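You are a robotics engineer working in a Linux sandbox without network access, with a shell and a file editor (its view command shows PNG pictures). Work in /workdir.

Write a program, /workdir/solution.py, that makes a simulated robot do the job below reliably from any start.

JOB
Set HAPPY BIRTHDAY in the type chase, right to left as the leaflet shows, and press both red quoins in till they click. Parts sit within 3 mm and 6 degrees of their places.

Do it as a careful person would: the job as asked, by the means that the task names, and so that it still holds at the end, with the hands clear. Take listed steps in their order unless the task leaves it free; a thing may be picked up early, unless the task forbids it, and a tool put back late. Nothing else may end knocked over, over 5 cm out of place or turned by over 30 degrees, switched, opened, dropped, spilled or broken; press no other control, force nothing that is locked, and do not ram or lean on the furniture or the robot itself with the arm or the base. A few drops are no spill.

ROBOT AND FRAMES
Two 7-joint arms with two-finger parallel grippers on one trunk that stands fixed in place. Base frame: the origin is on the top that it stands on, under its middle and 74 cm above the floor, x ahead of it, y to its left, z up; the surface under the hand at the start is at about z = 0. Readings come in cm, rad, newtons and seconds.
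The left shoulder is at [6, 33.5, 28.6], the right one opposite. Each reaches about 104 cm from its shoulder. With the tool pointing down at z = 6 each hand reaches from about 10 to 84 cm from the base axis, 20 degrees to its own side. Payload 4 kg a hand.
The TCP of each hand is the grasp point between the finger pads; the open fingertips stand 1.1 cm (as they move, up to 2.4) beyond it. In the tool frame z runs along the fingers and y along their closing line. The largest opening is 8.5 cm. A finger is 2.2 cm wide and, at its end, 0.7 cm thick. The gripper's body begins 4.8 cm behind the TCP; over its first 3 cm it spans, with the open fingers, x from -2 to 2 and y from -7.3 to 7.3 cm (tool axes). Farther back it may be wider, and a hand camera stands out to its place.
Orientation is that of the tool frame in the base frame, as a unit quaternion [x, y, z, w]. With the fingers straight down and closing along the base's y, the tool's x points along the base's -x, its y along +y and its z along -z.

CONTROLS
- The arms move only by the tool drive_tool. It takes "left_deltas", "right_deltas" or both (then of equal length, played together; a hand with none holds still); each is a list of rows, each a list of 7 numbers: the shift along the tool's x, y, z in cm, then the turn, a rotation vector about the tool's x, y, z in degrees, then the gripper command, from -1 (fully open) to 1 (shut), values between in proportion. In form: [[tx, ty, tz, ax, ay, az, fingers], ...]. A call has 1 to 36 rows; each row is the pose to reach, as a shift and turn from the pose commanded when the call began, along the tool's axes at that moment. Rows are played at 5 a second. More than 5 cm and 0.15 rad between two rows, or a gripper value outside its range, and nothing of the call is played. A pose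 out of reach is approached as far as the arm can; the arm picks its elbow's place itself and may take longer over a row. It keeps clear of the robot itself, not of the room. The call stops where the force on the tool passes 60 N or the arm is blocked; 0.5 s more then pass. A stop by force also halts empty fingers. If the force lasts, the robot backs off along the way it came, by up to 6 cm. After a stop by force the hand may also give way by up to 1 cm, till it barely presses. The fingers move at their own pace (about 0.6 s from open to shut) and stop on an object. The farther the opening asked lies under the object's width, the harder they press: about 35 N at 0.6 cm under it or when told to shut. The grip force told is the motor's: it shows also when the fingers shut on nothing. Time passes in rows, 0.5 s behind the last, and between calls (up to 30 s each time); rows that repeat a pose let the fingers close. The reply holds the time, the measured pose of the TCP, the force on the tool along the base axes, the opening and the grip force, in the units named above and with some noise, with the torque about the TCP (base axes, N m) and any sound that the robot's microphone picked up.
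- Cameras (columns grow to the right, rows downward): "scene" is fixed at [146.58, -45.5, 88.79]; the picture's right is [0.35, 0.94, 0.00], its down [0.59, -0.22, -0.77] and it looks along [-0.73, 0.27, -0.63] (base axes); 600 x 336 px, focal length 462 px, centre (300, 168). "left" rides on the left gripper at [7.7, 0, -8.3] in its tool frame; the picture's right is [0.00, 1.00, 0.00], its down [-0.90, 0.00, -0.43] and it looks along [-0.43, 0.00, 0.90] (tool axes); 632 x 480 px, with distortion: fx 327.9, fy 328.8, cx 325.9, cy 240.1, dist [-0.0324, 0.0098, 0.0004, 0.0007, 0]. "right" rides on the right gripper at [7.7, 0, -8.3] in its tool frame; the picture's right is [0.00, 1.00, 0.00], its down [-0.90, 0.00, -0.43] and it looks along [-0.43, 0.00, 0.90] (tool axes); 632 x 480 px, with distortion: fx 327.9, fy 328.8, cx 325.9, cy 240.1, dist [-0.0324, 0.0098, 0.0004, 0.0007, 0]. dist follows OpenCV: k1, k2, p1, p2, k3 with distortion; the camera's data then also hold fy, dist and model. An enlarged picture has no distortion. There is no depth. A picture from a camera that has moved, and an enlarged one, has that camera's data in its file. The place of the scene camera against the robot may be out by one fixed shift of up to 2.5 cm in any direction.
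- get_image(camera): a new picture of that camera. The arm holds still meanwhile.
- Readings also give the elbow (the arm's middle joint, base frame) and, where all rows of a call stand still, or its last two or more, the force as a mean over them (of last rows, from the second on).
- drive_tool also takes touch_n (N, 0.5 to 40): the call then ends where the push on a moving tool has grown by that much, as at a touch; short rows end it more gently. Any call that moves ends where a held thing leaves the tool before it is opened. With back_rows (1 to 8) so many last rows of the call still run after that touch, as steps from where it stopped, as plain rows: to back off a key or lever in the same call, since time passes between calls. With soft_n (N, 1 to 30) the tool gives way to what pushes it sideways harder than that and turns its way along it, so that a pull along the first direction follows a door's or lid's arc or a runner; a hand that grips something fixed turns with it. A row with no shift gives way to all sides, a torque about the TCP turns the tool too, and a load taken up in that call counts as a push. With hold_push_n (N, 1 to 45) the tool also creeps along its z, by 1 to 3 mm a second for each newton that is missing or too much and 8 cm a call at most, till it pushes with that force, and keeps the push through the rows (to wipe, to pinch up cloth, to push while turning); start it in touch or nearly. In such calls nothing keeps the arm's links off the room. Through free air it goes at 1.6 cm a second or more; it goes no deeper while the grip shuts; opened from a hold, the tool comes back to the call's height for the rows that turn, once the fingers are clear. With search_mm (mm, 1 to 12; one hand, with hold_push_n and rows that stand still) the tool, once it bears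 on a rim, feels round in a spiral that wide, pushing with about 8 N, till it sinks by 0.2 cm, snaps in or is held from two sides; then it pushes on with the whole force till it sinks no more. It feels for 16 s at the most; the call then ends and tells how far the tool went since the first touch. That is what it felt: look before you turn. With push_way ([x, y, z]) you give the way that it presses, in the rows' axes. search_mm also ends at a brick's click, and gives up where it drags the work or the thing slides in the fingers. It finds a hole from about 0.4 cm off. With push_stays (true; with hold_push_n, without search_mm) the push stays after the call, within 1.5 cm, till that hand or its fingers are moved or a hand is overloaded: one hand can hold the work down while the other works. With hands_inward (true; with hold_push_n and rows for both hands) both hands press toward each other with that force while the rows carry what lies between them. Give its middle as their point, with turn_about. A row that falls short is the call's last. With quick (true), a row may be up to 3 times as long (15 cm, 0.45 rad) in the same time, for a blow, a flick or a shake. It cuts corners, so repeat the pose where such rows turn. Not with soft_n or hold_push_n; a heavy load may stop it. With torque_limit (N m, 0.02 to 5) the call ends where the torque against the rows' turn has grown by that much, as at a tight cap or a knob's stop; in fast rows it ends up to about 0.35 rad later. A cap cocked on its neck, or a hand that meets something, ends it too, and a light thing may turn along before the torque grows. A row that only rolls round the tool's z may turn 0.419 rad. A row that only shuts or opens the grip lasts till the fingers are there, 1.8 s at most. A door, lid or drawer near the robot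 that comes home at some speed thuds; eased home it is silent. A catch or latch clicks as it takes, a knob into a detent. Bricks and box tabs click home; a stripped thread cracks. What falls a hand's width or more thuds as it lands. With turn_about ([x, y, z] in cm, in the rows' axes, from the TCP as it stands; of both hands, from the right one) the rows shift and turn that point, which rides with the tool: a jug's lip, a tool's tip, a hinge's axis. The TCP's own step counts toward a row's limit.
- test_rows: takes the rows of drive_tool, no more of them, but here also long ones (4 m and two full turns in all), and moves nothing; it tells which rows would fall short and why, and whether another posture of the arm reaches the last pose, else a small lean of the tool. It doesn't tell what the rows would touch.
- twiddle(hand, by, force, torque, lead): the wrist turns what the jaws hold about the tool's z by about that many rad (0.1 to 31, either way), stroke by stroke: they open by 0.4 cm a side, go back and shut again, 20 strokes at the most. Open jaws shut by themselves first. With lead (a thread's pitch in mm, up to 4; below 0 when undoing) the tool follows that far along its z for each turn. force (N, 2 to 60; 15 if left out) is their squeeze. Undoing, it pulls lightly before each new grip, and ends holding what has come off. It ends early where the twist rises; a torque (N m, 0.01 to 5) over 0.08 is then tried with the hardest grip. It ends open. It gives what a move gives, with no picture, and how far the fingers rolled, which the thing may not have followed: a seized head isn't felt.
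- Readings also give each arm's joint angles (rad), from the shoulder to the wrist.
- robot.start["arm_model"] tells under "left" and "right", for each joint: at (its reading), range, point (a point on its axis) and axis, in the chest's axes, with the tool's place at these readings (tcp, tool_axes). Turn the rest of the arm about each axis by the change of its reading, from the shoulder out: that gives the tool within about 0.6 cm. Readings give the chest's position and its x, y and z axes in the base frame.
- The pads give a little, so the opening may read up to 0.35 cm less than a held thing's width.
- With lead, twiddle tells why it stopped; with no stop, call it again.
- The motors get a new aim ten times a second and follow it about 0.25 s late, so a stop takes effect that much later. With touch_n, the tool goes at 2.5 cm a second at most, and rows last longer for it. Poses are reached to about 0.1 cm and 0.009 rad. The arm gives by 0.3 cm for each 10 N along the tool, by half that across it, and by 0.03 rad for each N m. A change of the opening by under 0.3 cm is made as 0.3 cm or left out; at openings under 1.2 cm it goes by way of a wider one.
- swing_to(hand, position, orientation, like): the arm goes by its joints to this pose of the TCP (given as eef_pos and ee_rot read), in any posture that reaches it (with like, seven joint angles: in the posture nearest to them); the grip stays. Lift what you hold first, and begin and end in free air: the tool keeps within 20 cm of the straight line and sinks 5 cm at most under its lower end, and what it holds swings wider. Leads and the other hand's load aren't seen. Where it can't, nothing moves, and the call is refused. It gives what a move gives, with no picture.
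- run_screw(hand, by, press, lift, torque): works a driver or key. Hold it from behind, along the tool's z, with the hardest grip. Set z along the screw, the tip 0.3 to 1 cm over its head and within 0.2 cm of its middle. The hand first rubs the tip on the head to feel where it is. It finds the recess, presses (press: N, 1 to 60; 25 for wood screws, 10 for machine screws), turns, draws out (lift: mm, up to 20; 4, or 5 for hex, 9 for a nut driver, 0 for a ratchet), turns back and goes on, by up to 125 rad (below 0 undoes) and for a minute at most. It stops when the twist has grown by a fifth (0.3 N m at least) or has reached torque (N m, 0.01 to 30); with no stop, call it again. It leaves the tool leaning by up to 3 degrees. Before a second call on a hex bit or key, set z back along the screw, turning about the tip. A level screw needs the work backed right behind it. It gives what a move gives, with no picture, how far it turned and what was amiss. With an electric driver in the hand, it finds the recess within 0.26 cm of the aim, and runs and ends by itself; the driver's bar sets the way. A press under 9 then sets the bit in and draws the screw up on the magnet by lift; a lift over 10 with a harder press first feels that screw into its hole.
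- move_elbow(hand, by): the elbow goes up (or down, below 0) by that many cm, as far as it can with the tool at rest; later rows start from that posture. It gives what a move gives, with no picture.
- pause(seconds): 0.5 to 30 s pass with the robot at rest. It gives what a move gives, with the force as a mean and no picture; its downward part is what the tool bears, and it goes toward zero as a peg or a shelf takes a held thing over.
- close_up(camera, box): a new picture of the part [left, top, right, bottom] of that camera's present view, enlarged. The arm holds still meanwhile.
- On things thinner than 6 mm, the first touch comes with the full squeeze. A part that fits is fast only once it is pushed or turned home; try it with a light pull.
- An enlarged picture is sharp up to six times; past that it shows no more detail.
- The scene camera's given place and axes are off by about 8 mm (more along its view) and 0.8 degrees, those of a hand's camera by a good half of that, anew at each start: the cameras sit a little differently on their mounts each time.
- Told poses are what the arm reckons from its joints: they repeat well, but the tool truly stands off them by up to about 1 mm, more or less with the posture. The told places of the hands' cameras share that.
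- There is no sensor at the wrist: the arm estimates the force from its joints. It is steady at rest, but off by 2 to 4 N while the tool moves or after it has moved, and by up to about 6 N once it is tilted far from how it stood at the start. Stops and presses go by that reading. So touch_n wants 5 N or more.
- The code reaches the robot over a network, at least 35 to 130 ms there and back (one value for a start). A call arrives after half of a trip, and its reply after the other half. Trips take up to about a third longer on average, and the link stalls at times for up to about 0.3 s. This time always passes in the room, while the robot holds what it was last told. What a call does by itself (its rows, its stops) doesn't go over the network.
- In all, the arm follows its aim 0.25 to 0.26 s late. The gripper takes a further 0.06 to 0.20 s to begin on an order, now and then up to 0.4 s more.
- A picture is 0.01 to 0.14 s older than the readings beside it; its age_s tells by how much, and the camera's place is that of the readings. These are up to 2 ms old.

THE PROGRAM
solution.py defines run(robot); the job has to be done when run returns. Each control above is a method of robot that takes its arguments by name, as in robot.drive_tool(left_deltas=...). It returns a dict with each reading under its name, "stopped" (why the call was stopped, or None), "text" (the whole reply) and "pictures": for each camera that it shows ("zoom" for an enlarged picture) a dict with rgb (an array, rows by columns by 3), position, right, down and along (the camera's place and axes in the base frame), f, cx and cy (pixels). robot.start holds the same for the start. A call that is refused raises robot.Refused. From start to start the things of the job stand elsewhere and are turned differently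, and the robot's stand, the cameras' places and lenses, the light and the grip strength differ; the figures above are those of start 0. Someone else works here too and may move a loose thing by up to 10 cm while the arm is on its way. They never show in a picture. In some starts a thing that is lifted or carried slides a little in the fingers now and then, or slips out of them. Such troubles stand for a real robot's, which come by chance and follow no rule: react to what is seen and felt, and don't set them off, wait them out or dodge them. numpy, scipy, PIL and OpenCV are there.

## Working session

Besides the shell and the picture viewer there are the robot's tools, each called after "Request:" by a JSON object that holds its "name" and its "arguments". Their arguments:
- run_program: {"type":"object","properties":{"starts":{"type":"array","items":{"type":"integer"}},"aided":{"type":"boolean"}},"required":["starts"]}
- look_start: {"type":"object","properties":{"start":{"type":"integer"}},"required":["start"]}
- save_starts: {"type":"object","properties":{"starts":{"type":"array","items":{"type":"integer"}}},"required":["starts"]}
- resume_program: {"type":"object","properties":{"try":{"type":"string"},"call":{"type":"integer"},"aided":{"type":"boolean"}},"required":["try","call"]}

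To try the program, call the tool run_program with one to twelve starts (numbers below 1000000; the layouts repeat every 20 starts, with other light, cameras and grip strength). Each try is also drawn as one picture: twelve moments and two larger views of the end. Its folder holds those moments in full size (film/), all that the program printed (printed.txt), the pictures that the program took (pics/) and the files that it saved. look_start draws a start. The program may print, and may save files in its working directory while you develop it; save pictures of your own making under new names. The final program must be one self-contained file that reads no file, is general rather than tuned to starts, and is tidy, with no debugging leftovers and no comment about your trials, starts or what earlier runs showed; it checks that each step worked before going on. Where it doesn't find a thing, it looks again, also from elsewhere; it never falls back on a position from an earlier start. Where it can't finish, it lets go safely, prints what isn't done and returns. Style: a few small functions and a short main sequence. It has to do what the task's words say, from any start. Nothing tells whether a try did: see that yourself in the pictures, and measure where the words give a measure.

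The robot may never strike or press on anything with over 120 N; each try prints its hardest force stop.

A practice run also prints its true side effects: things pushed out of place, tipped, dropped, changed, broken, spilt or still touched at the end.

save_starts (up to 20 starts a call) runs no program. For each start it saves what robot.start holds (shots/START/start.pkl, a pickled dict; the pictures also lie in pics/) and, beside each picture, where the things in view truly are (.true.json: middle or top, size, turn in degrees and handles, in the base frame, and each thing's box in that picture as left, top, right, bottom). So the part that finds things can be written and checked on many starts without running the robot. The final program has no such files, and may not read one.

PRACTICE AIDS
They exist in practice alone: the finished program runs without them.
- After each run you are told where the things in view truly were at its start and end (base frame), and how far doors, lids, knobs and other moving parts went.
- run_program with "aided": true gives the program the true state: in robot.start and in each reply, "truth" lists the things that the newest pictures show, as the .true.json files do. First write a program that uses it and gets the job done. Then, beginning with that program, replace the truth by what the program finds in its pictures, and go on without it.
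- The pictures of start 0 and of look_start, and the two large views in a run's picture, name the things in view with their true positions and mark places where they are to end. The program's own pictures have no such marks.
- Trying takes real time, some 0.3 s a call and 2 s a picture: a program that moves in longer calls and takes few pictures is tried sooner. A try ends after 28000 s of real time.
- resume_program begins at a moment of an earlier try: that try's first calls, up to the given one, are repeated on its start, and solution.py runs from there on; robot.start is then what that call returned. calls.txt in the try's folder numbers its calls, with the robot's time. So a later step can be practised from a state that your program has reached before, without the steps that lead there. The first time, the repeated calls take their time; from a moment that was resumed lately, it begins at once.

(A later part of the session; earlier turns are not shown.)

View /workdir/view/a.png

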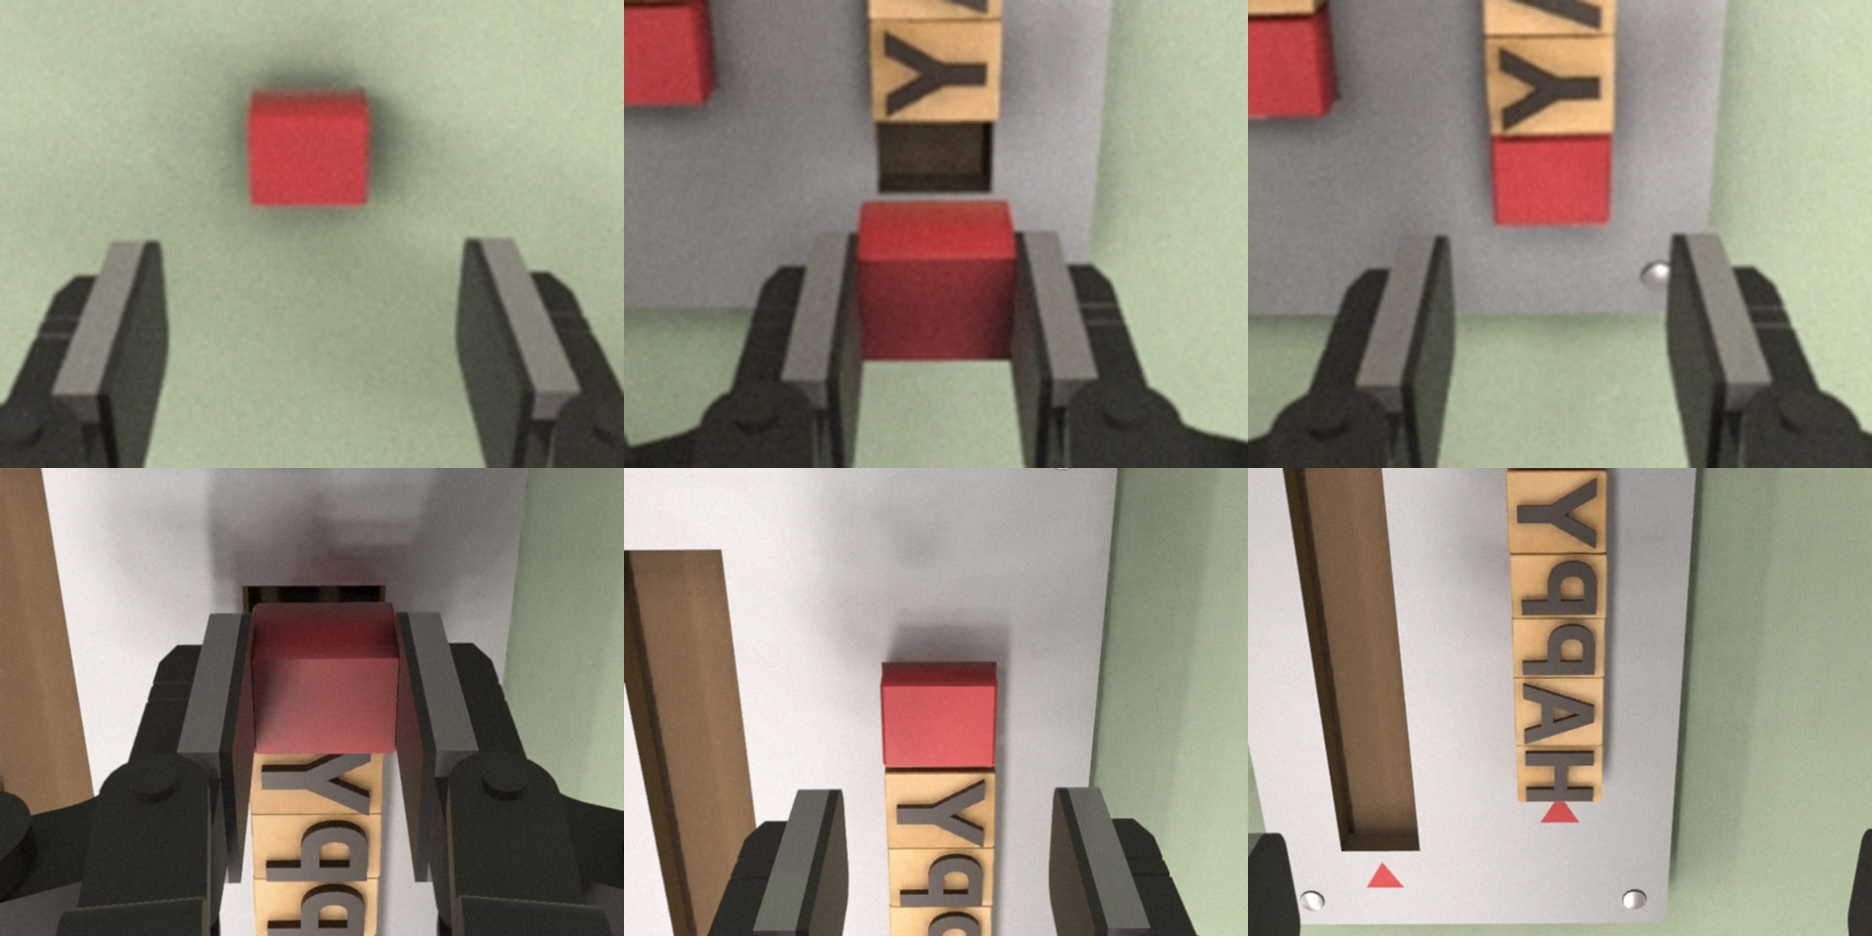

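View /workdir/runs/015_start20/film.png

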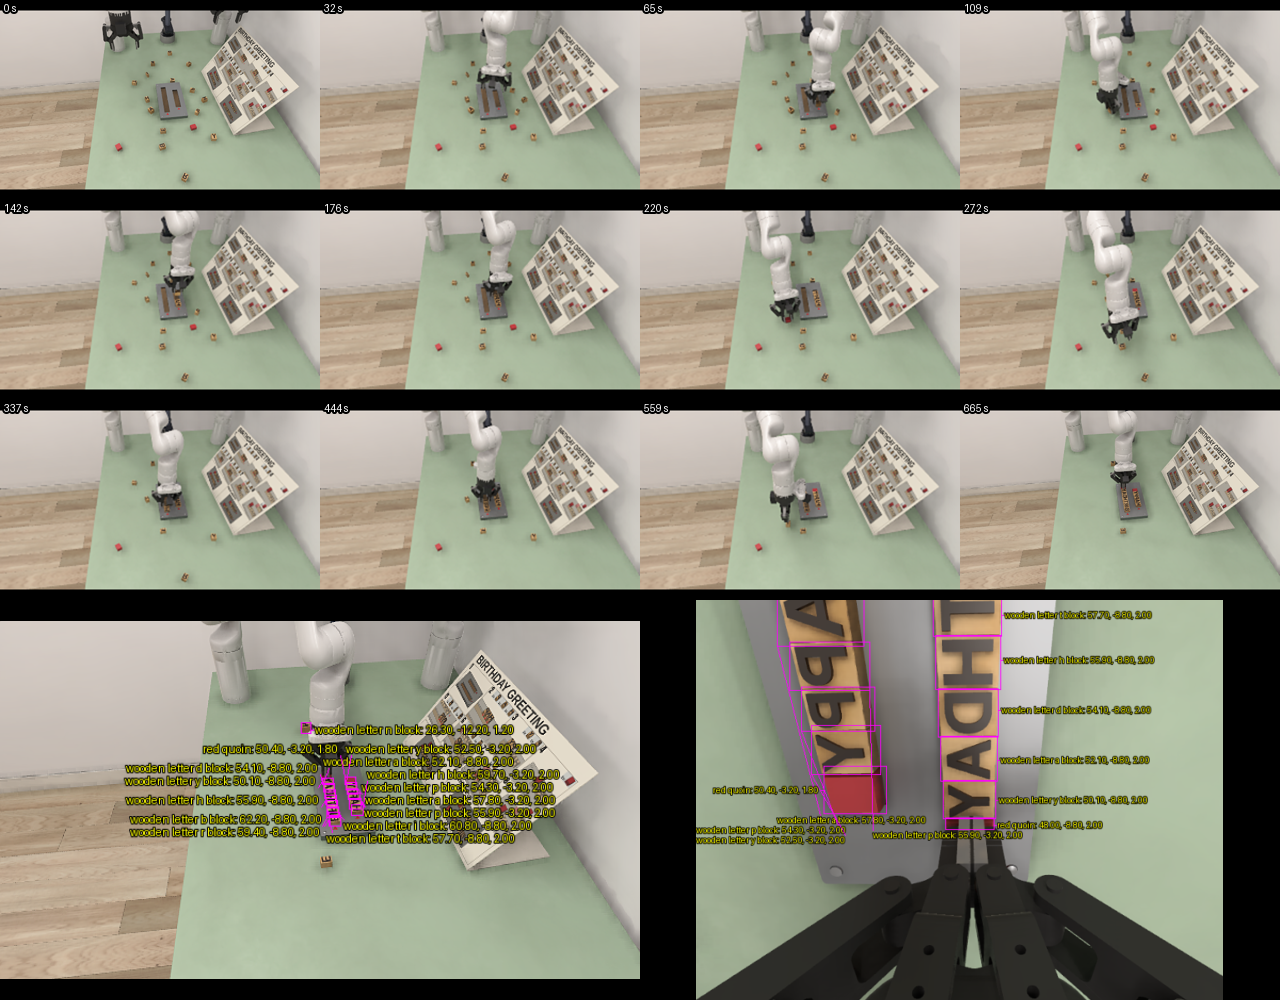

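```bash
cd /workdir && cat build.sh && wc -l src/*.py && cat src/a_head.py src/b_view.py
```

```text
#!/bin/bash
# build.sh [final]
cd /workdir
cat src/[a-y]_*.py > dev/sol.py
if [ "$1" = final ]; then cp dev/sol.py solution.py; else cat dev/sol.py src/z_debug.py $1 > solution.py; fi
python3 -m py_compile solution.py && wc -l solution.py
   93 src/a_head.py
  154 src/b_view.py
  127 src/c_find.py
  185 src/d_arm.py
  150 src/e_move.py
  292 src/f_job.py
   64 src/z_debug.py
 1065 total
"""Set HAPPY BIRTHDAY in the type chase and lock both lines with their quoins.

Lengths are in cm and angles in rad. A pose on the table is (x, y, yaw) in the base frame.
The chase's own x points to its red arrows and its y to the short slot; a block stands
right when its yaw is that of the chase.
"""
import itertools
from collections import namedtuple
from dataclasses import dataclass

import cv2
import numpy as np
from scipy import ndimage
from scipy.optimize import least_squares
from scipy.spatial.transform import Rotation as Rot

# ---------------------------------------------------------------- the things of the job

Line = namedtuple("Line", "names y length")
QUOIN = "quoin"
LINES = (Line((*"HAPPY", QUOIN), 2.8, 11.25), Line((*"BIRTHDAY", QUOIN), -2.8, 16.16))
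CHASE_HALF, CHASE_TOP, SLOT_WIDTH, SLOT_FLOOR = np.array([11.0, 6.25]), 1.8, 2.45, 0.8
LEAFLET_HALF, LEAFLET_TOP, LEAFLET_LEAN = np.array([21.0, 9.65]), 26.5, 0.47
DEPTH, HEIGHT, RELIEF = 2.4, 2.1, 0.22
WIDTHS = {"H": 1.84, "A": 2.04, "P": 1.64, "Y": 1.95, "B": 1.76, "I": 1.0, "R": 1.78, "T": 1.69,
          "D": 1.9, "E": 1.5, "N": 1.97, QUOIN: 2.0}
# Middle lines of each letter's strokes as it prints, as x, y, x, y, ... in mm.
STROKES = {
    "H": ([-5.85, -11, -5.85, 11], [5.85, -11, 5.85, 11], [-5.85, .3, 5.85, .3]),
    "A": ([-7.3, -11, 0, 10.5, 7.3, -11], [-4.5, -3.1, 4.5, -3.1]),
    "P": ([-4.85, -11, -4.85, 11], [-4.85, 7.8, 1.2, 7.8, 3.8, 6.6, 4.8, 3.5, 3.8, .3, 1.2, -1, -4.85, -1]),
    "Y": ([-7.1, 11, 0, -.5, 7.1, 11], [0, -.5, 0, -11]),
    "B": ([-5.4, -11, -5.4, 11], [-5.4, 7.9, 1.5, 7.9, 3.9, 6.8, 4.5, 4.5, 3.6, 1.8, 1, .4, -5.4, .4],
          [1, .4, 4.2, -.8, 5.4, -3.7, 4.5, -6.6, 1.8, -7.9, -5.4, -7.9]),
    "I": ([0, -11, 0, 11],),
    "R": ([-5.7, -11, -5.7, 11], [1, -.6, 6.4, -11],
          [-5.7, 7.9, 1.3, 7.9, 4, 6.7, 4.9, 3.7, 3.8, .7, 1.2, -.6, -5.7, -.6]),
    "T": ([-6, 7.85, 6, 7.85], [0, 7.85, 0, -11]),
    "D": ([-6, -11, -6, 11], [-6, 7.85, 0, 7.85, 4.2, 5.8, 6, 0, 4.2, -5.8, 0, -7.85, -6, -7.85]),
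    "E": ([-4.4, -11, -4.4, 11], [-4.4, 7.85, 4.8, 7.85], [-4.4, .3, 4.4, .3], [-4.4, -7.85, 4.8, -7.85]),
    "N": ([-6.6, -11, -6.6, 11], [6.6, -11, 6.6, 11], [-6, 9.5, 6, -9.5]),
}


@dataclass(eq=False)
class Part:
    """A block or quoin as last seen; name is None for a thing that couldn't be read."""
    name: str
    pose: np.ndarray
    base: float = 0.0
    misfit: float = 1.0


class Trouble(Exception):
    """A step didn't work out."""


# ---------------------------------------------------------------- plane geometry

def spin(yaw):
    return np.array([[np.cos(yaw), -np.sin(yaw)], [np.sin(yaw), np.cos(yaw)]])


def to_world(pose, xy):
    return xy @ spin(pose[2]).T + pose[:2]


def to_local(pose, xy):
    return (xy - pose[:2]) @ spin(pose[2])


def at_height(xy, z):
    return np.concatenate([xy, np.full(np.shape(xy)[:-1] + (1,), z)], -1)


def wrap(angle):
    return (angle + np.pi) % (2 * np.pi) - np.pi


def apart(a, b):
    return np.linalg.norm(np.asarray(a)[..., :2] - np.asarray(b)[..., :2], axis=-1)


def grid(middle, half, step):
    """Points of a square, indexed by x and then y."""
    ticks = np.arange(-half, half + step / 2, step)
    return np.stack(np.meshgrid(ticks, ticks, indexing="ij"), -1) + middle[:2]


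def outside(local, half):
    """How far points lie outside a centred rectangle; negative within."""
    return np.maximum(np.abs(local[..., 0]) - half[0], np.abs(local[..., 1]) - half[1])


# ---------------------------------------------------------------- pictures

def table_colour(rgb):
    pixels = cv2.resize(rgb, None, fx=0.125, fy=0.125, interpolation=cv2.INTER_AREA).reshape(-1, 3).astype(float)
    green = (pixels[:, 1] - np.maximum(pixels[:, 0], pixels[:, 2])) / (pixels.sum(1) + 150)
    return np.median(pixels[green >= np.percentile(green, 90) - 0.008], 0)


class View:
    """A picture in shares of the table's colour. mount corrects the camera's told place and axes."""

    def __init__(self, picture, mount, white=None):
        self.picture = picture
        self.white = table_colour(picture["rgb"]) if white is None else white
        self.colours = (picture["rgb"] / self.white).astype(np.float32)
        self.remount(mount)

    def remount(self, mount):
        told = Rot.from_matrix(np.column_stack([self.picture[key] for key in ("right", "down", "along")]))
        self.eye = self.picture["position"] + told.apply(mount[:3])
        self.axes = (told * Rot.from_rotvec(mount[3:])).as_matrix()

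    def pixels(self, xy, z):
        camera = self.picture
        ray = (at_height(xy, z) - self.eye) @ self.axes
        x, y = np.moveaxis(ray[..., :2] / np.maximum(ray[..., 2:], 1e-3), -1, 0).clip(-2, 2)
        k1, k2, p1, p2, k3 = camera.get("dist", np.zeros(5))
        r2 = x * x + y * y
        swell = 1 + r2 * (k1 + r2 * (k2 + r2 * k3))
        u = x * swell + 2 * p1 * x * y + p2 * (r2 + 2 * x * x)
        v = y * swell + 2 * p2 * x * y + p1 * (r2 + 2 * y * y)
        return np.stack([camera["cx"] + camera["f"] * u, camera["cy"] + camera.get("fy", camera["f"]) * v], -1)

    def shows(self, xy, z, margin=0.0):
        at, border = self.pixels(xy, z), margin * self.scale(xy)[..., None]
        return ((at > border) & (at < self.colours.shape[1::-1] - border)).all(-1)

    def scale(self, xy):
        """Pixels per cm at points of the table."""
        return self.picture["f"] / np.linalg.norm(at_height(xy, HEIGHT) - self.eye, axis=-1)

    def sample(self, xy, z):
        """Red, green and blue at a sheet of points; black outside the picture."""
        at = (self.pixels(xy, z) - 0.5).astype(np.float32)
        return np.moveaxis(cv2.remap(self.colours, at, None, cv2.INTER_LINEAR), -1, 0)

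    def along_rays(self, xy, z, new_z):
        return self.eye[:2] + (xy - self.eye[:2]) * (self.eye[2] - new_z) / (self.eye[2] - z)


def is_table(colours):
    red, green, blue = ndimage.gaussian_filter(colours, (0, 1, 1))
    return (np.abs(red - blue) < 0.12 * green) & (red + blue < 2.11 * green) & (green > 0.33)


def warmth(colours):
    """High on wood and on red; near zero on the table, the chase, ink and the fingers."""
    return colours[0] - colours[2]


# ---------------------------------------------------------------- reading blocks

def letter_distances(name):
    """Distance from the mirrored letter's outline on a 0.2 mm grid, negative on the ink."""
    ink = np.zeros((201, 201), np.uint8)
    for stroke in STROKES[name]:
        points = np.reshape(stroke, (-1, 2))[:, ::-1] * [5, -5] + 100
        cv2.polylines(ink, [np.int32(points * 16)], False, 1, 16, shift=4)
    ink[:, :53] = ink[:, 148:] = 0
    return 0.02 * (ndimage.distance_transform_edt(1 - ink) - ndimage.distance_transform_edt(ink))


LETTERS = {name: letter_distances(name) for name in STROKES}


def box_outline(top, foot, half):
    """How far rays pass from a box, given where they cross the planes of its top and foot."""
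    middle, run = (top + foot) / 2, (top - foot) / 2
    (x, y), (dx, dy) = np.moveaxis(middle, -1, 0), np.moveaxis(run, -1, 0)
    across = (np.abs(x * dy - y * dx) - half[0] * np.abs(dy) - half[1] * np.abs(dx)) / (np.hypot(dx, dy) + 1e-6)
    return np.maximum(outside(np.abs(middle) - np.abs(run), half), across)


def draw_block(view, xy, name, pose, base, blur):
    """The shares that top, the two sides and the letter take of points in the plane of the top."""
    def cover(distance):
        return 0.5 - 0.5 * np.tanh(distance / blur)

    half = WIDTHS[name] / 2, DEPTH / 2
    top = to_local(pose, xy)
    rise = to_local(pose, view.along_rays(xy, base + HEIGHT, base + HEIGHT + 1)) - top
    face = cover(outside(top, half))
    sides = cover(box_outline(top, top - HEIGHT * rise, half)) - face
    past = (np.abs(top) - half) * np.abs(rise[..., ::-1])
    flank = cover((past[..., 1] - past[..., 0]) / (np.linalg.norm(rise, axis=-1) + 1e-6))
    ink = np.zeros_like(face)
    if name in LETTERS:
        cells = [np.moveaxis(top + height * rise, -1, 0) * 50 + 100 for height in (0, RELIEF / 2, RELIEF)]
        ink = cover(np.min([ndimage.map_coordinates(LETTERS[name], at, order=1, cval=2) for at in cells], 0))
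    return np.stack([face * (1 - ink), sides * flank, sides * (1 - flank), ink], -1)


def patch(view, middle, z, step):
    """Points of a square round a block, and the picture's warmth there."""
    xy = grid(middle, 3.2, 0.04)
    every = round(step / 0.04)
    seen = ndimage.uniform_filter(warmth(view.sample(xy, z)), every | 1)
    return xy[::every, ::every], seen[::every, ::every]


def guess_blocks(view, spot, base, names):
    """The likeliest names and poses for the thing at a spot."""
    xy, seen = patch(view, view.along_rays(spot, base + HEIGHT / 2, base + HEIGHT), base + HEIGHT, 0.16)
    guesses = []
    for name, yaw in itertools.product(names, np.radians(range(0, 360, 15))):
        drawn = draw_block(view, xy[4:-4, 4:-4], name, np.r_[spot, yaw], base, 0.16) @ [1, 0.7, 0.7, 0.15]
        scores = cv2.matchTemplate(seen, drawn.astype(np.float32), cv2.TM_CCOEFF_NORMED)
        cell = np.unravel_index(scores.argmax(), scores.shape)
        guesses.append((scores.max(), name, np.r_[spot + (np.array(cell) - 4) * 0.16, yaw]))
    chosen = []
    for _, name, pose in sorted(guesses, key=lambda guess: -guess[0]):
        if len(chosen) < 5 and not any(name == n and abs(wrap(pose[2] - p[2])) < 0.6 for n, p in chosen):
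            chosen.append((name, pose))
    return chosen


def fit_block(view, name, pose, base, top_only=False):
    """Shift and turn a block's drawing until it matches the picture; misfit is the share left unexplained."""
    xy, seen = patch(view, view.along_rays(pose[:2], base + HEIGHT / 2, base + HEIGHT), base + HEIGHT, 0.08)
    top = to_local(pose, xy)
    foot = top if top_only else to_local(pose, view.along_rays(xy, base + HEIGHT, base))
    half = WIDTHS[name] / 2, DEPTH / 2
    near = outside(top, half) < 0 if top_only else box_outline(top, foot, half) < 0.6
    xy, seen, blur = xy[near], seen[near], np.hypot(0.06, 1.1 / view.scale(pose[:2]))

    def errors(pose):
        shares = np.column_stack([draw_block(view, xy, name, pose, base, blur), np.ones(len(xy))])
        return shares @ np.linalg.lstsq(shares, seen, rcond=1e-3)[0] - seen

    fit = least_squares(errors, pose, max_nfev=12, xtol=1e-4)
    return Part(name, fit.x, base, 2 * fit.cost / (len(seen) * seen.var() + 1e-9))


def is_red(view, spot, z):
    red, green, _ = view.sample(grid(spot, 0.5, 0.1), z).mean((1, 2))
    return red > 1.9 * green


def read_block(view, spot, base=0.0):
    names = [QUOIN] if is_red(view, spot, base + HEIGHT / 2) else LETTERS
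    fits = [fit_block(view, name, pose, base) for name, pose in guess_blocks(view, spot, base, names)]
    return min(fits, key=lambda part: part.misfit)
```

```bash
cd /workdir && cat src/c_find.py src/d_arm.py
```

```text
def warm_spots(view):
    """Middles of block-sized things of wood or red that have table round them."""
    step = 0.25
    xy = grid(view.eye, min(75, 2.5 * view.eye[2]), step)
    colours = view.sample(xy, HEIGHT / 2)
    warm = (ndimage.gaussian_filter(warmth(colours), 0.6) > 0.14).astype(np.uint8)
    warm = cv2.morphologyEx(warm, cv2.MORPH_CLOSE, np.ones((4, 4), np.uint8))
    mass = ndimage.gaussian_filter(warm.astype(float), 0.8 / step)
    ring = np.abs(apart(grid(np.zeros(2), 4, step), [0, 0]) - 3.3) < 0.4
    bare = cv2.filter2D(is_table(colours).astype(np.float32), -1, ring / ring.sum())
    peaks = (mass == ndimage.maximum_filter(mass, 11)) & (mass > 0.25) & (bare > 0.35)
    return [spot for spot in xy[peaks] if view.shows(spot, HEIGHT / 2, margin=2.0)]


def shows_bare_table(view, part):
    return is_table(view.sample(grid(part.pose, 0.4, 0.2), part.base + HEIGHT / 2)).all()


# ---------------------------------------------------------------- finding the chase and the leaflet

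MAP_STEP = 0.5
MAP = grid(np.array([50.0, 0.0]), 68, MAP_STEP)


def map_layers(views, z):
    """Where any of the views shows table, and where wood, in the plane at height z."""
    samples = [view.sample(MAP, z) for view in views]
    return np.float32([np.any([is_table(colours) for colours in samples], 0),
                       np.any([warmth(colours) > 0.12 for colours in samples], 0)])


def best_place(layers, stencil, size, yaws):
    """The score and the pose at which a stencil of weights agrees best with the map's layers."""
    found = []
    for yaw in yaws:
        weights = stencil(grid(np.zeros(2), size, MAP_STEP) @ spin(yaw))
        scores = sum(cv2.filter2D(layer, -1, np.float32(weight), borderType=cv2.BORDER_CONSTANT)
                     for layer, weight in zip(layers, weights))
        found.append((scores.max(), np.r_[MAP.reshape(-1, 2)[scores.argmax()], yaw]))
    return max(found, key=lambda place: place[0])


def share(mask):
    return mask / mask.sum()


def slot_distance(local):
    return np.min([outside(local - [0, line.y], (line.length / 2, SLOT_WIDTH / 2)) for line in LINES], 0)


def find_chase(views):
    def stencil(local):
        rim, slots = outside(local, CHASE_HALF), slot_distance(local) < 0
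        return share((rim > 0) & (rim < 2)) - share(rim < 0), share(slots) - share((rim < 0) & ~slots)

    score, pose = best_place(map_layers(views, CHASE_TOP), stencil, 16, np.radians(range(0, 360, 4)))
    return pose if score > 1.0 else None


def find_leaflet(table, chase):
    """The pose of the leaflet's foot, with its y pointing away from the chase."""
    def stencil(local):
        rim = outside(local, LEAFLET_HALF)
        front = local[..., 1] < -LEAFLET_HALF[1]
        beside = (local[..., 1] < 0) & ~front
        edge = (rim > 0) & (rim < 3)
        return [share(edge & front) + 0.7 * share(edge & beside) - 2 * share(rim < 0) - share((rim < 0) & (rim > -2))]

    return best_place([table], stencil, 28, chase[2] + np.radians(range(-60, 61, 2)))[1]


def chase_edges(ends):
    """Points on the edges of the plate and of its slots' empty parts, with normals that point off the plate."""
    points, normals = [], []
    frames = [(0.0, CHASE_HALF, 1, np.inf)]
    frames += [(line.y, np.array([line.length, SLOT_WIDTH]) / 2, -1, end) for line, end in zip(LINES, ends)]
    for (y, half, facing, end), axis, side in itertools.product(frames, (0, 1), (-1, 1)):
        across, along = np.eye(2)[axis], np.eye(2)[1 - axis]
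        for step in np.arange(0.5 - half[1 - axis], half[1 - axis] - 0.45, 0.25):
            point = side * half * across + step * along + [0, y]
            if end > half[0] - 0.5 or point[0] < end - 1.5:
                points.append(point)
                normals.append(facing * side * across)
    return np.array(points), np.array(normals)


def trace_edges(view, pose, points, normals, reach):
    """The edge points that the view shows, their normals, and the camera's rays to where each is seen."""
    ticks = np.arange(-reach - 0.2, reach + 0.2, 0.02)
    xy = to_world(pose, points[:, None] + ticks[:, None] * normals[:, None])
    _, green, blue = view.sample(xy, CHASE_TOP)
    grey = blue - green
    drop = -ndimage.gaussian_filter1d(grey, 3 + 4 * reach, axis=1, order=1)
    rows, at = np.arange(len(points)), drop[:, 10:-10].argmax(1) + 10
    before, after = (ndimage.uniform_filter1d(grey, 7, axis=1)[rows, at + shift] for shift in (-7, 7))
    good = (before > 0.07) & (before - after > 0.06) & view.shows(xy[:, [0, -1]], CHASE_TOP).all(1)
    rays = (at_height(xy[rows, at], CHASE_TOP) - view.eye) @ view.axes
    return points[good], normals[good], rays[good]


def edge_errors(view, pose, points, normals, rays):
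    rays = rays @ view.axes.T
    seen = view.eye[:2] + rays[:, :2] * (CHASE_TOP - view.eye[2]) / rays[:, 2:]
    return ((to_local(pose, seen) - points) * normals).sum(1)


def fit_chase(views, pose, ends, mount=None):
    """Fit the chase's pose to its edges and, if one is given, the camera's mount too. None if they don't match."""
    edges = chase_edges(ends)
    prior = np.r_[[1e-3] * 3, [0.1] * 3, [8.0] * 3]
    values = np.r_[pose, [] if mount is None else mount]

    def errors(values, traces):
        if mount is not None:
            for view in views:
                view.remount(values[3:])
        misses = [edge_errors(view, values[:3], *trace) for view, trace in zip(views, traces)]
        return np.concatenate(misses + [(values - np.r_[pose, np.zeros(6)][:len(values)]) * prior[:len(values)] / 10])

    for reach in (1.3, 0.6, 0.25, 0.15):
        traces = [trace_edges(view, values[:3], *edges, reach) for view in views]
        values = least_squares(errors, values, args=(traces,), loss="cauchy", f_scale=reach / 5, x_scale="jac").x
    matched = np.abs(errors(values, traces)[:-len(values)]) < 0.06
    normals = np.concatenate([trace[1] for trace in traces])[matched]
    return values if (np.abs(normals).sum(0) > np.array([12, 50]) * len(views)).all() else None


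# ---------------------------------------------------------------- the arms

WIDE_OPEN = 8.52
CAMERA_AT, CAMERA_AIM = np.array([7.7, 0, -8.3]), np.array([-0.26, 0, 0.966])
HALF_TURN = Rot.from_rotvec([0, 0, np.pi])
UP = np.array([0, 0, 1.0])


def tool_turn(yaw, lean=0.0):
    """Fingers down and the camera looking along yaw; lean tips the fingers toward the camera's side."""
    return Rot.from_euler("ZY", [yaw, np.pi + lean])


class Arm:
    """One arm with its readings, the pose last commanded, and its camera."""

    def __init__(self, robot, side):
        self.robot, self.side = robot, side
        model = robot.start["arm_model"][side]
        points, axes = np.array([*model["point"], model["tcp"]]), np.array(model["axis"])
        links = np.diff(points[1::2], axis=0)
        self.lengths = np.linalg.norm(links, axis=1)
        self.shoulder = robot.start["chest position"] + np.r_[points[0, :2], points[1, 2]]
        self.signs = np.ones(7)
        self.signs[::2] = np.sign([axes[0, 2], *(axes[2::2] * links).sum(1)])
        self.limits = np.array(model["range"]) + [0.1, -0.1]
        self.limits[3, 0] = 0.35
        self.mount, self.calibrated, self.parked = np.zeros(6), False, False
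        self.opening, self.holding, self.clicks = WIDE_OPEN, False, 0
        self.note(robot.start)
        self.aim, self.turn = self.position, self.measured_turn

    def note(self, reply):
        self.position, self.force, self.joints, self.gap = (
            np.array(reply[f"{self.side}_{key}"]) for key in ("eef_pos", "contact_force", "joint angles", "finger_gap"))
        self.measured_turn = Rot.from_quat(reply[f"{self.side}_ee_rot"])
        sounds = [line for line in reply["text"].splitlines() if "heard" in line]
        self.clicks += any("snap" in line or "click" in line for line in sounds)

    def check_load(self):
        if self.holding and self.gap < 0.85:
            self.holding = False
            raise Trouble("the part slipped out of the fingers")

    def rows(self, position, turn, step):
        shift, twist = self.turn.inv().apply(position - self.aim), (self.turn.inv() * turn).as_rotvec()
        count = int(np.clip(max(np.linalg.norm(shift) / step, np.linalg.norm(twist) / 0.1) + 1, 1, 36))
        last, fingers = np.r_[shift, np.degrees(twist)], 1 - 2 * self.opening / WIDE_OPEN
        return {f"{self.side}_deltas": [[*(last * (row + 1) / count).tolist(), fingers] for row in range(count)]}

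    def drive(self, position, turn=None, step=2.0, touch=None):
        """Go in a straight line; true if a touch of that many newtons ended it."""
        turn = self.turn if turn is None else turn
        reply = self.robot.drive_tool(**self.rows(position, turn, step), **({"touch_n": touch} if touch else {}))
        self.note(reply)
        way = position - self.aim
        done = np.clip((self.position - self.aim) @ way / (way @ way + 1e-9), 0, 1) if reply["stopped"] else 1
        self.aim, self.turn = self.aim + done * way, turn
        self.check_load()
        if reply["stopped"] and not touch:
            raise Trouble(f"the {self.side} arm was stopped: {reply['stopped']}")
        return bool(reply["stopped"])

    def can_drive(self, position, turn):
        return "fall short" not in self.robot.test_rows(**self.rows(position, turn, 2.0))["text"]

    def open_to(self, opening):
        self.holding = False
        if abs(opening - self.opening) > 0.05:
            self.opening = float(opening)
            self.drive(self.aim)

    def swing(self, joints):
        """Go by the joints to a posture; false if the robot refuses."""
        points, turns = self.skeleton(joints)
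        try:
            reply = self.robot.swing_to(hand=self.side, position=points[-1, 0].tolist(),
                                        orientation=turns[0].as_quat().tolist(), like=joints.tolist())
        except self.robot.Refused:
            return False
        self.note(reply)
        self.parked = False
        self.aim, self.turn = (self.position, self.measured_turn) if reply["stopped"] else (points[-1, 0], turns[0])
        self.check_load()
        if reply["stopped"]:
            raise Trouble(f"the {self.side} arm was stopped: {reply['stopped']}")
        return True

    def look(self):
        return View(self.robot.get_image(camera=self.side)["pictures"][self.side], self.mount)

    def close_up(self, view, spot):
        size = np.array(view.colours.shape[1::-1])
        half = size / 2 * max(view.scale(spot) / 30, 1 / 6)
        middle = np.clip(view.pixels(spot, HEIGHT / 2), half, size - half)
        reply = self.robot.close_up(camera=self.side, box=np.r_[middle - half, middle + half].clip(0).tolist())
        return View(reply["pictures"]["zoom"], self.mount, view.white)

    def skeleton(self, joints):
        """Shoulder, elbow, wrist and TCP, and the tool's turn, for one or more postures."""
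        angles = np.atleast_2d(joints) * self.signs
        upper = Rot.from_euler("ZY", angles[:, :2])
        fore = upper * Rot.from_euler("ZY", angles[:, 2:4])
        hand = fore * Rot.from_euler("ZYZ", angles[:, 4:])
        links = [link.apply(UP * length) for link, length in zip((upper, fore, hand), self.lengths)]
        return self.shoulder + np.cumsum([0 * links[0], *links], 0), hand * HALF_TURN

    def posture(self, position, turn):
        """The joint angles that reach a pose with the elbow upright, clear of any wall beside it; or None."""
        upper, fore, hand = self.lengths
        x, y, z = position - turn.apply(UP * hand) - self.shoulder
        bend = np.arccos(np.clip((x * x + y * y + z * z - upper ** 2 - fore ** 2) / (2 * upper * fore), -1, 1))
        heading = np.arctan2(y, x)
        pitch = np.arctan2(np.hypot(x, y), z) - np.arctan2(fore * np.sin(bend), upper + fore * np.cos(bend))
        wrist = (Rot.from_euler("ZY", [heading, pitch + bend]).inv() * turn * HALF_TURN).as_euler("ZYZ")
        if abs(wrist[0]) > np.pi / 2:
            wrist = wrist * [1, -1, 1] + [np.pi, 0, np.pi]
        joints = wrap(np.r_[heading, pitch, 0, bend, wrist] * self.signs)
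        fits = (joints > self.limits[:, 0]).all() and (joints < self.limits[:, 1]).all()
        return joints if fits and abs(heading) < 1.75 else None

    def balls(self, joints, opening, holding=False):
        """Centres and radii of balls that fill the hand and the arm in one or more postures."""
        finger = itertools.product(np.linspace(-0.8, 0.8, 5), (-1, 1), (2.0, 1.5, 1.0, 0.4, -0.3, -1.0))
        hand = [(x, side * (opening / 2 + 0.35), z, 0.38) for x, side, z in finger]
        hand += [(0, side * (opening / 2 + y), z, 1.6) for side in (-1, 1) for y, z in ((0.9, -2.8), (1.9, -5.5))]
        hand += [(8, y, -9.3, 2.2) for y in (-3.2, 0, 3.2)] + [(0, 0, z, 4.8) for z in range(-10, -31, -5)]
        hand = np.array(hand + [(0, 0, 2.1, 1.5)] * holding)
        points, turns = self.skeleton(joints)
        centres = points[-1][:, None] + hand[:, :3] @ turns.as_matrix().transpose(0, 2, 1)
        links = [a + (b - a) * part for a, b in zip(points, points[1:3]) for part in np.linspace(0.2, 1, 5)]
        return np.concatenate([centres, np.stack(links, 1)], 1), np.r_[hand[:, 3], [5.5] * len(links)]


# ---------------------------------------------------------------- what is known of the table

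def box(pose, z, half, tilt=0.0):
    return np.r_[pose[:2], z], Rot.from_euler("ZX", [pose[2], tilt]).as_matrix(), np.array(half)


def box_distance(points, centre, axes, half):
    past = np.abs((points - centre) @ axes) - half
    return np.linalg.norm(past.clip(0), axis=-1) + past.max(-1).clip(None, 0)


class Scene:
    """The arms, the things on the table and how far the job has got."""

    def __init__(self, robot):
        self.arms = [Arm(robot, "right"), Arm(robot, "left")]
        self.arm = None
        self.parts = []
        self.chase = self.leaflet = self.table = None
        self.ends = [line.length / 2 for line in LINES]
        self.counts = [0 for _ in LINES]

    def room(self, centres, radii):
        """How far balls keep from the leaflet and from the table's edges, where walls may stand."""
        if self.leaflet is None:
            return (centres[..., 2] - radii).min() - LEAFLET_TOP if False else (centres[..., :-10, 2] - radii[:-10]).min() - LEAFLET_TOP
        seen = MAP[self.table]
        low, high = np.minimum(seen.min(0), [-8, -41]), np.maximum(seen.max(0), [70, 41])
        inside = np.minimum(centres[..., :2] - low, high - centres[..., :2]).min(-1)
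        run = LEAFLET_TOP * np.tan(LEAFLET_LEAN)
        middle = to_world(self.leaflet, np.array([0, run / 2 - LEAFLET_HALF[1] + 1]))
        board = box(np.r_[middle, self.leaflet[2]], LEAFLET_TOP / 2 - 0.5,
                    (LEAFLET_HALF[0] + 1.5, 2.0, np.hypot(run, LEAFLET_TOP) / 2), -LEAFLET_LEAN)
        return (np.minimum(inside, box_distance(centres, *board)) - radii).min()

    def clearance(self, centres, radii, but=None):
        """How far balls keep from everything known, leaving out one part."""
        boxes = [box(self.chase, 0, (*CHASE_HALF, CHASE_TOP))]
        for line, end in zip(LINES, self.ends):
            if end < line.length / 2:
                middle = to_world(self.chase, np.array([(line.length / 2 + end) / 2, line.y]))
                half = (line.length / 2 - end) / 2, DEPTH / 2, HEIGHT + RELIEF
                boxes.append(box(np.r_[middle, self.chase[2]], SLOT_FLOOR, half))
        for part in self.parts:
            if part is not but and apart(part.pose, centres[0, 0]) < 25:
                half = (WIDTHS[part.name] / 2, DEPTH / 2) if part.name else (1.4, 1.4)
                boxes.append(box(part.pose, part.base, (*half, HEIGHT + RELIEF)))
        nearest = np.min([box_distance(centres, *thing) for thing in boxes] + [centres[..., 2]], 0)
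        return min((nearest - radii).min(), self.room(centres, radii))
```

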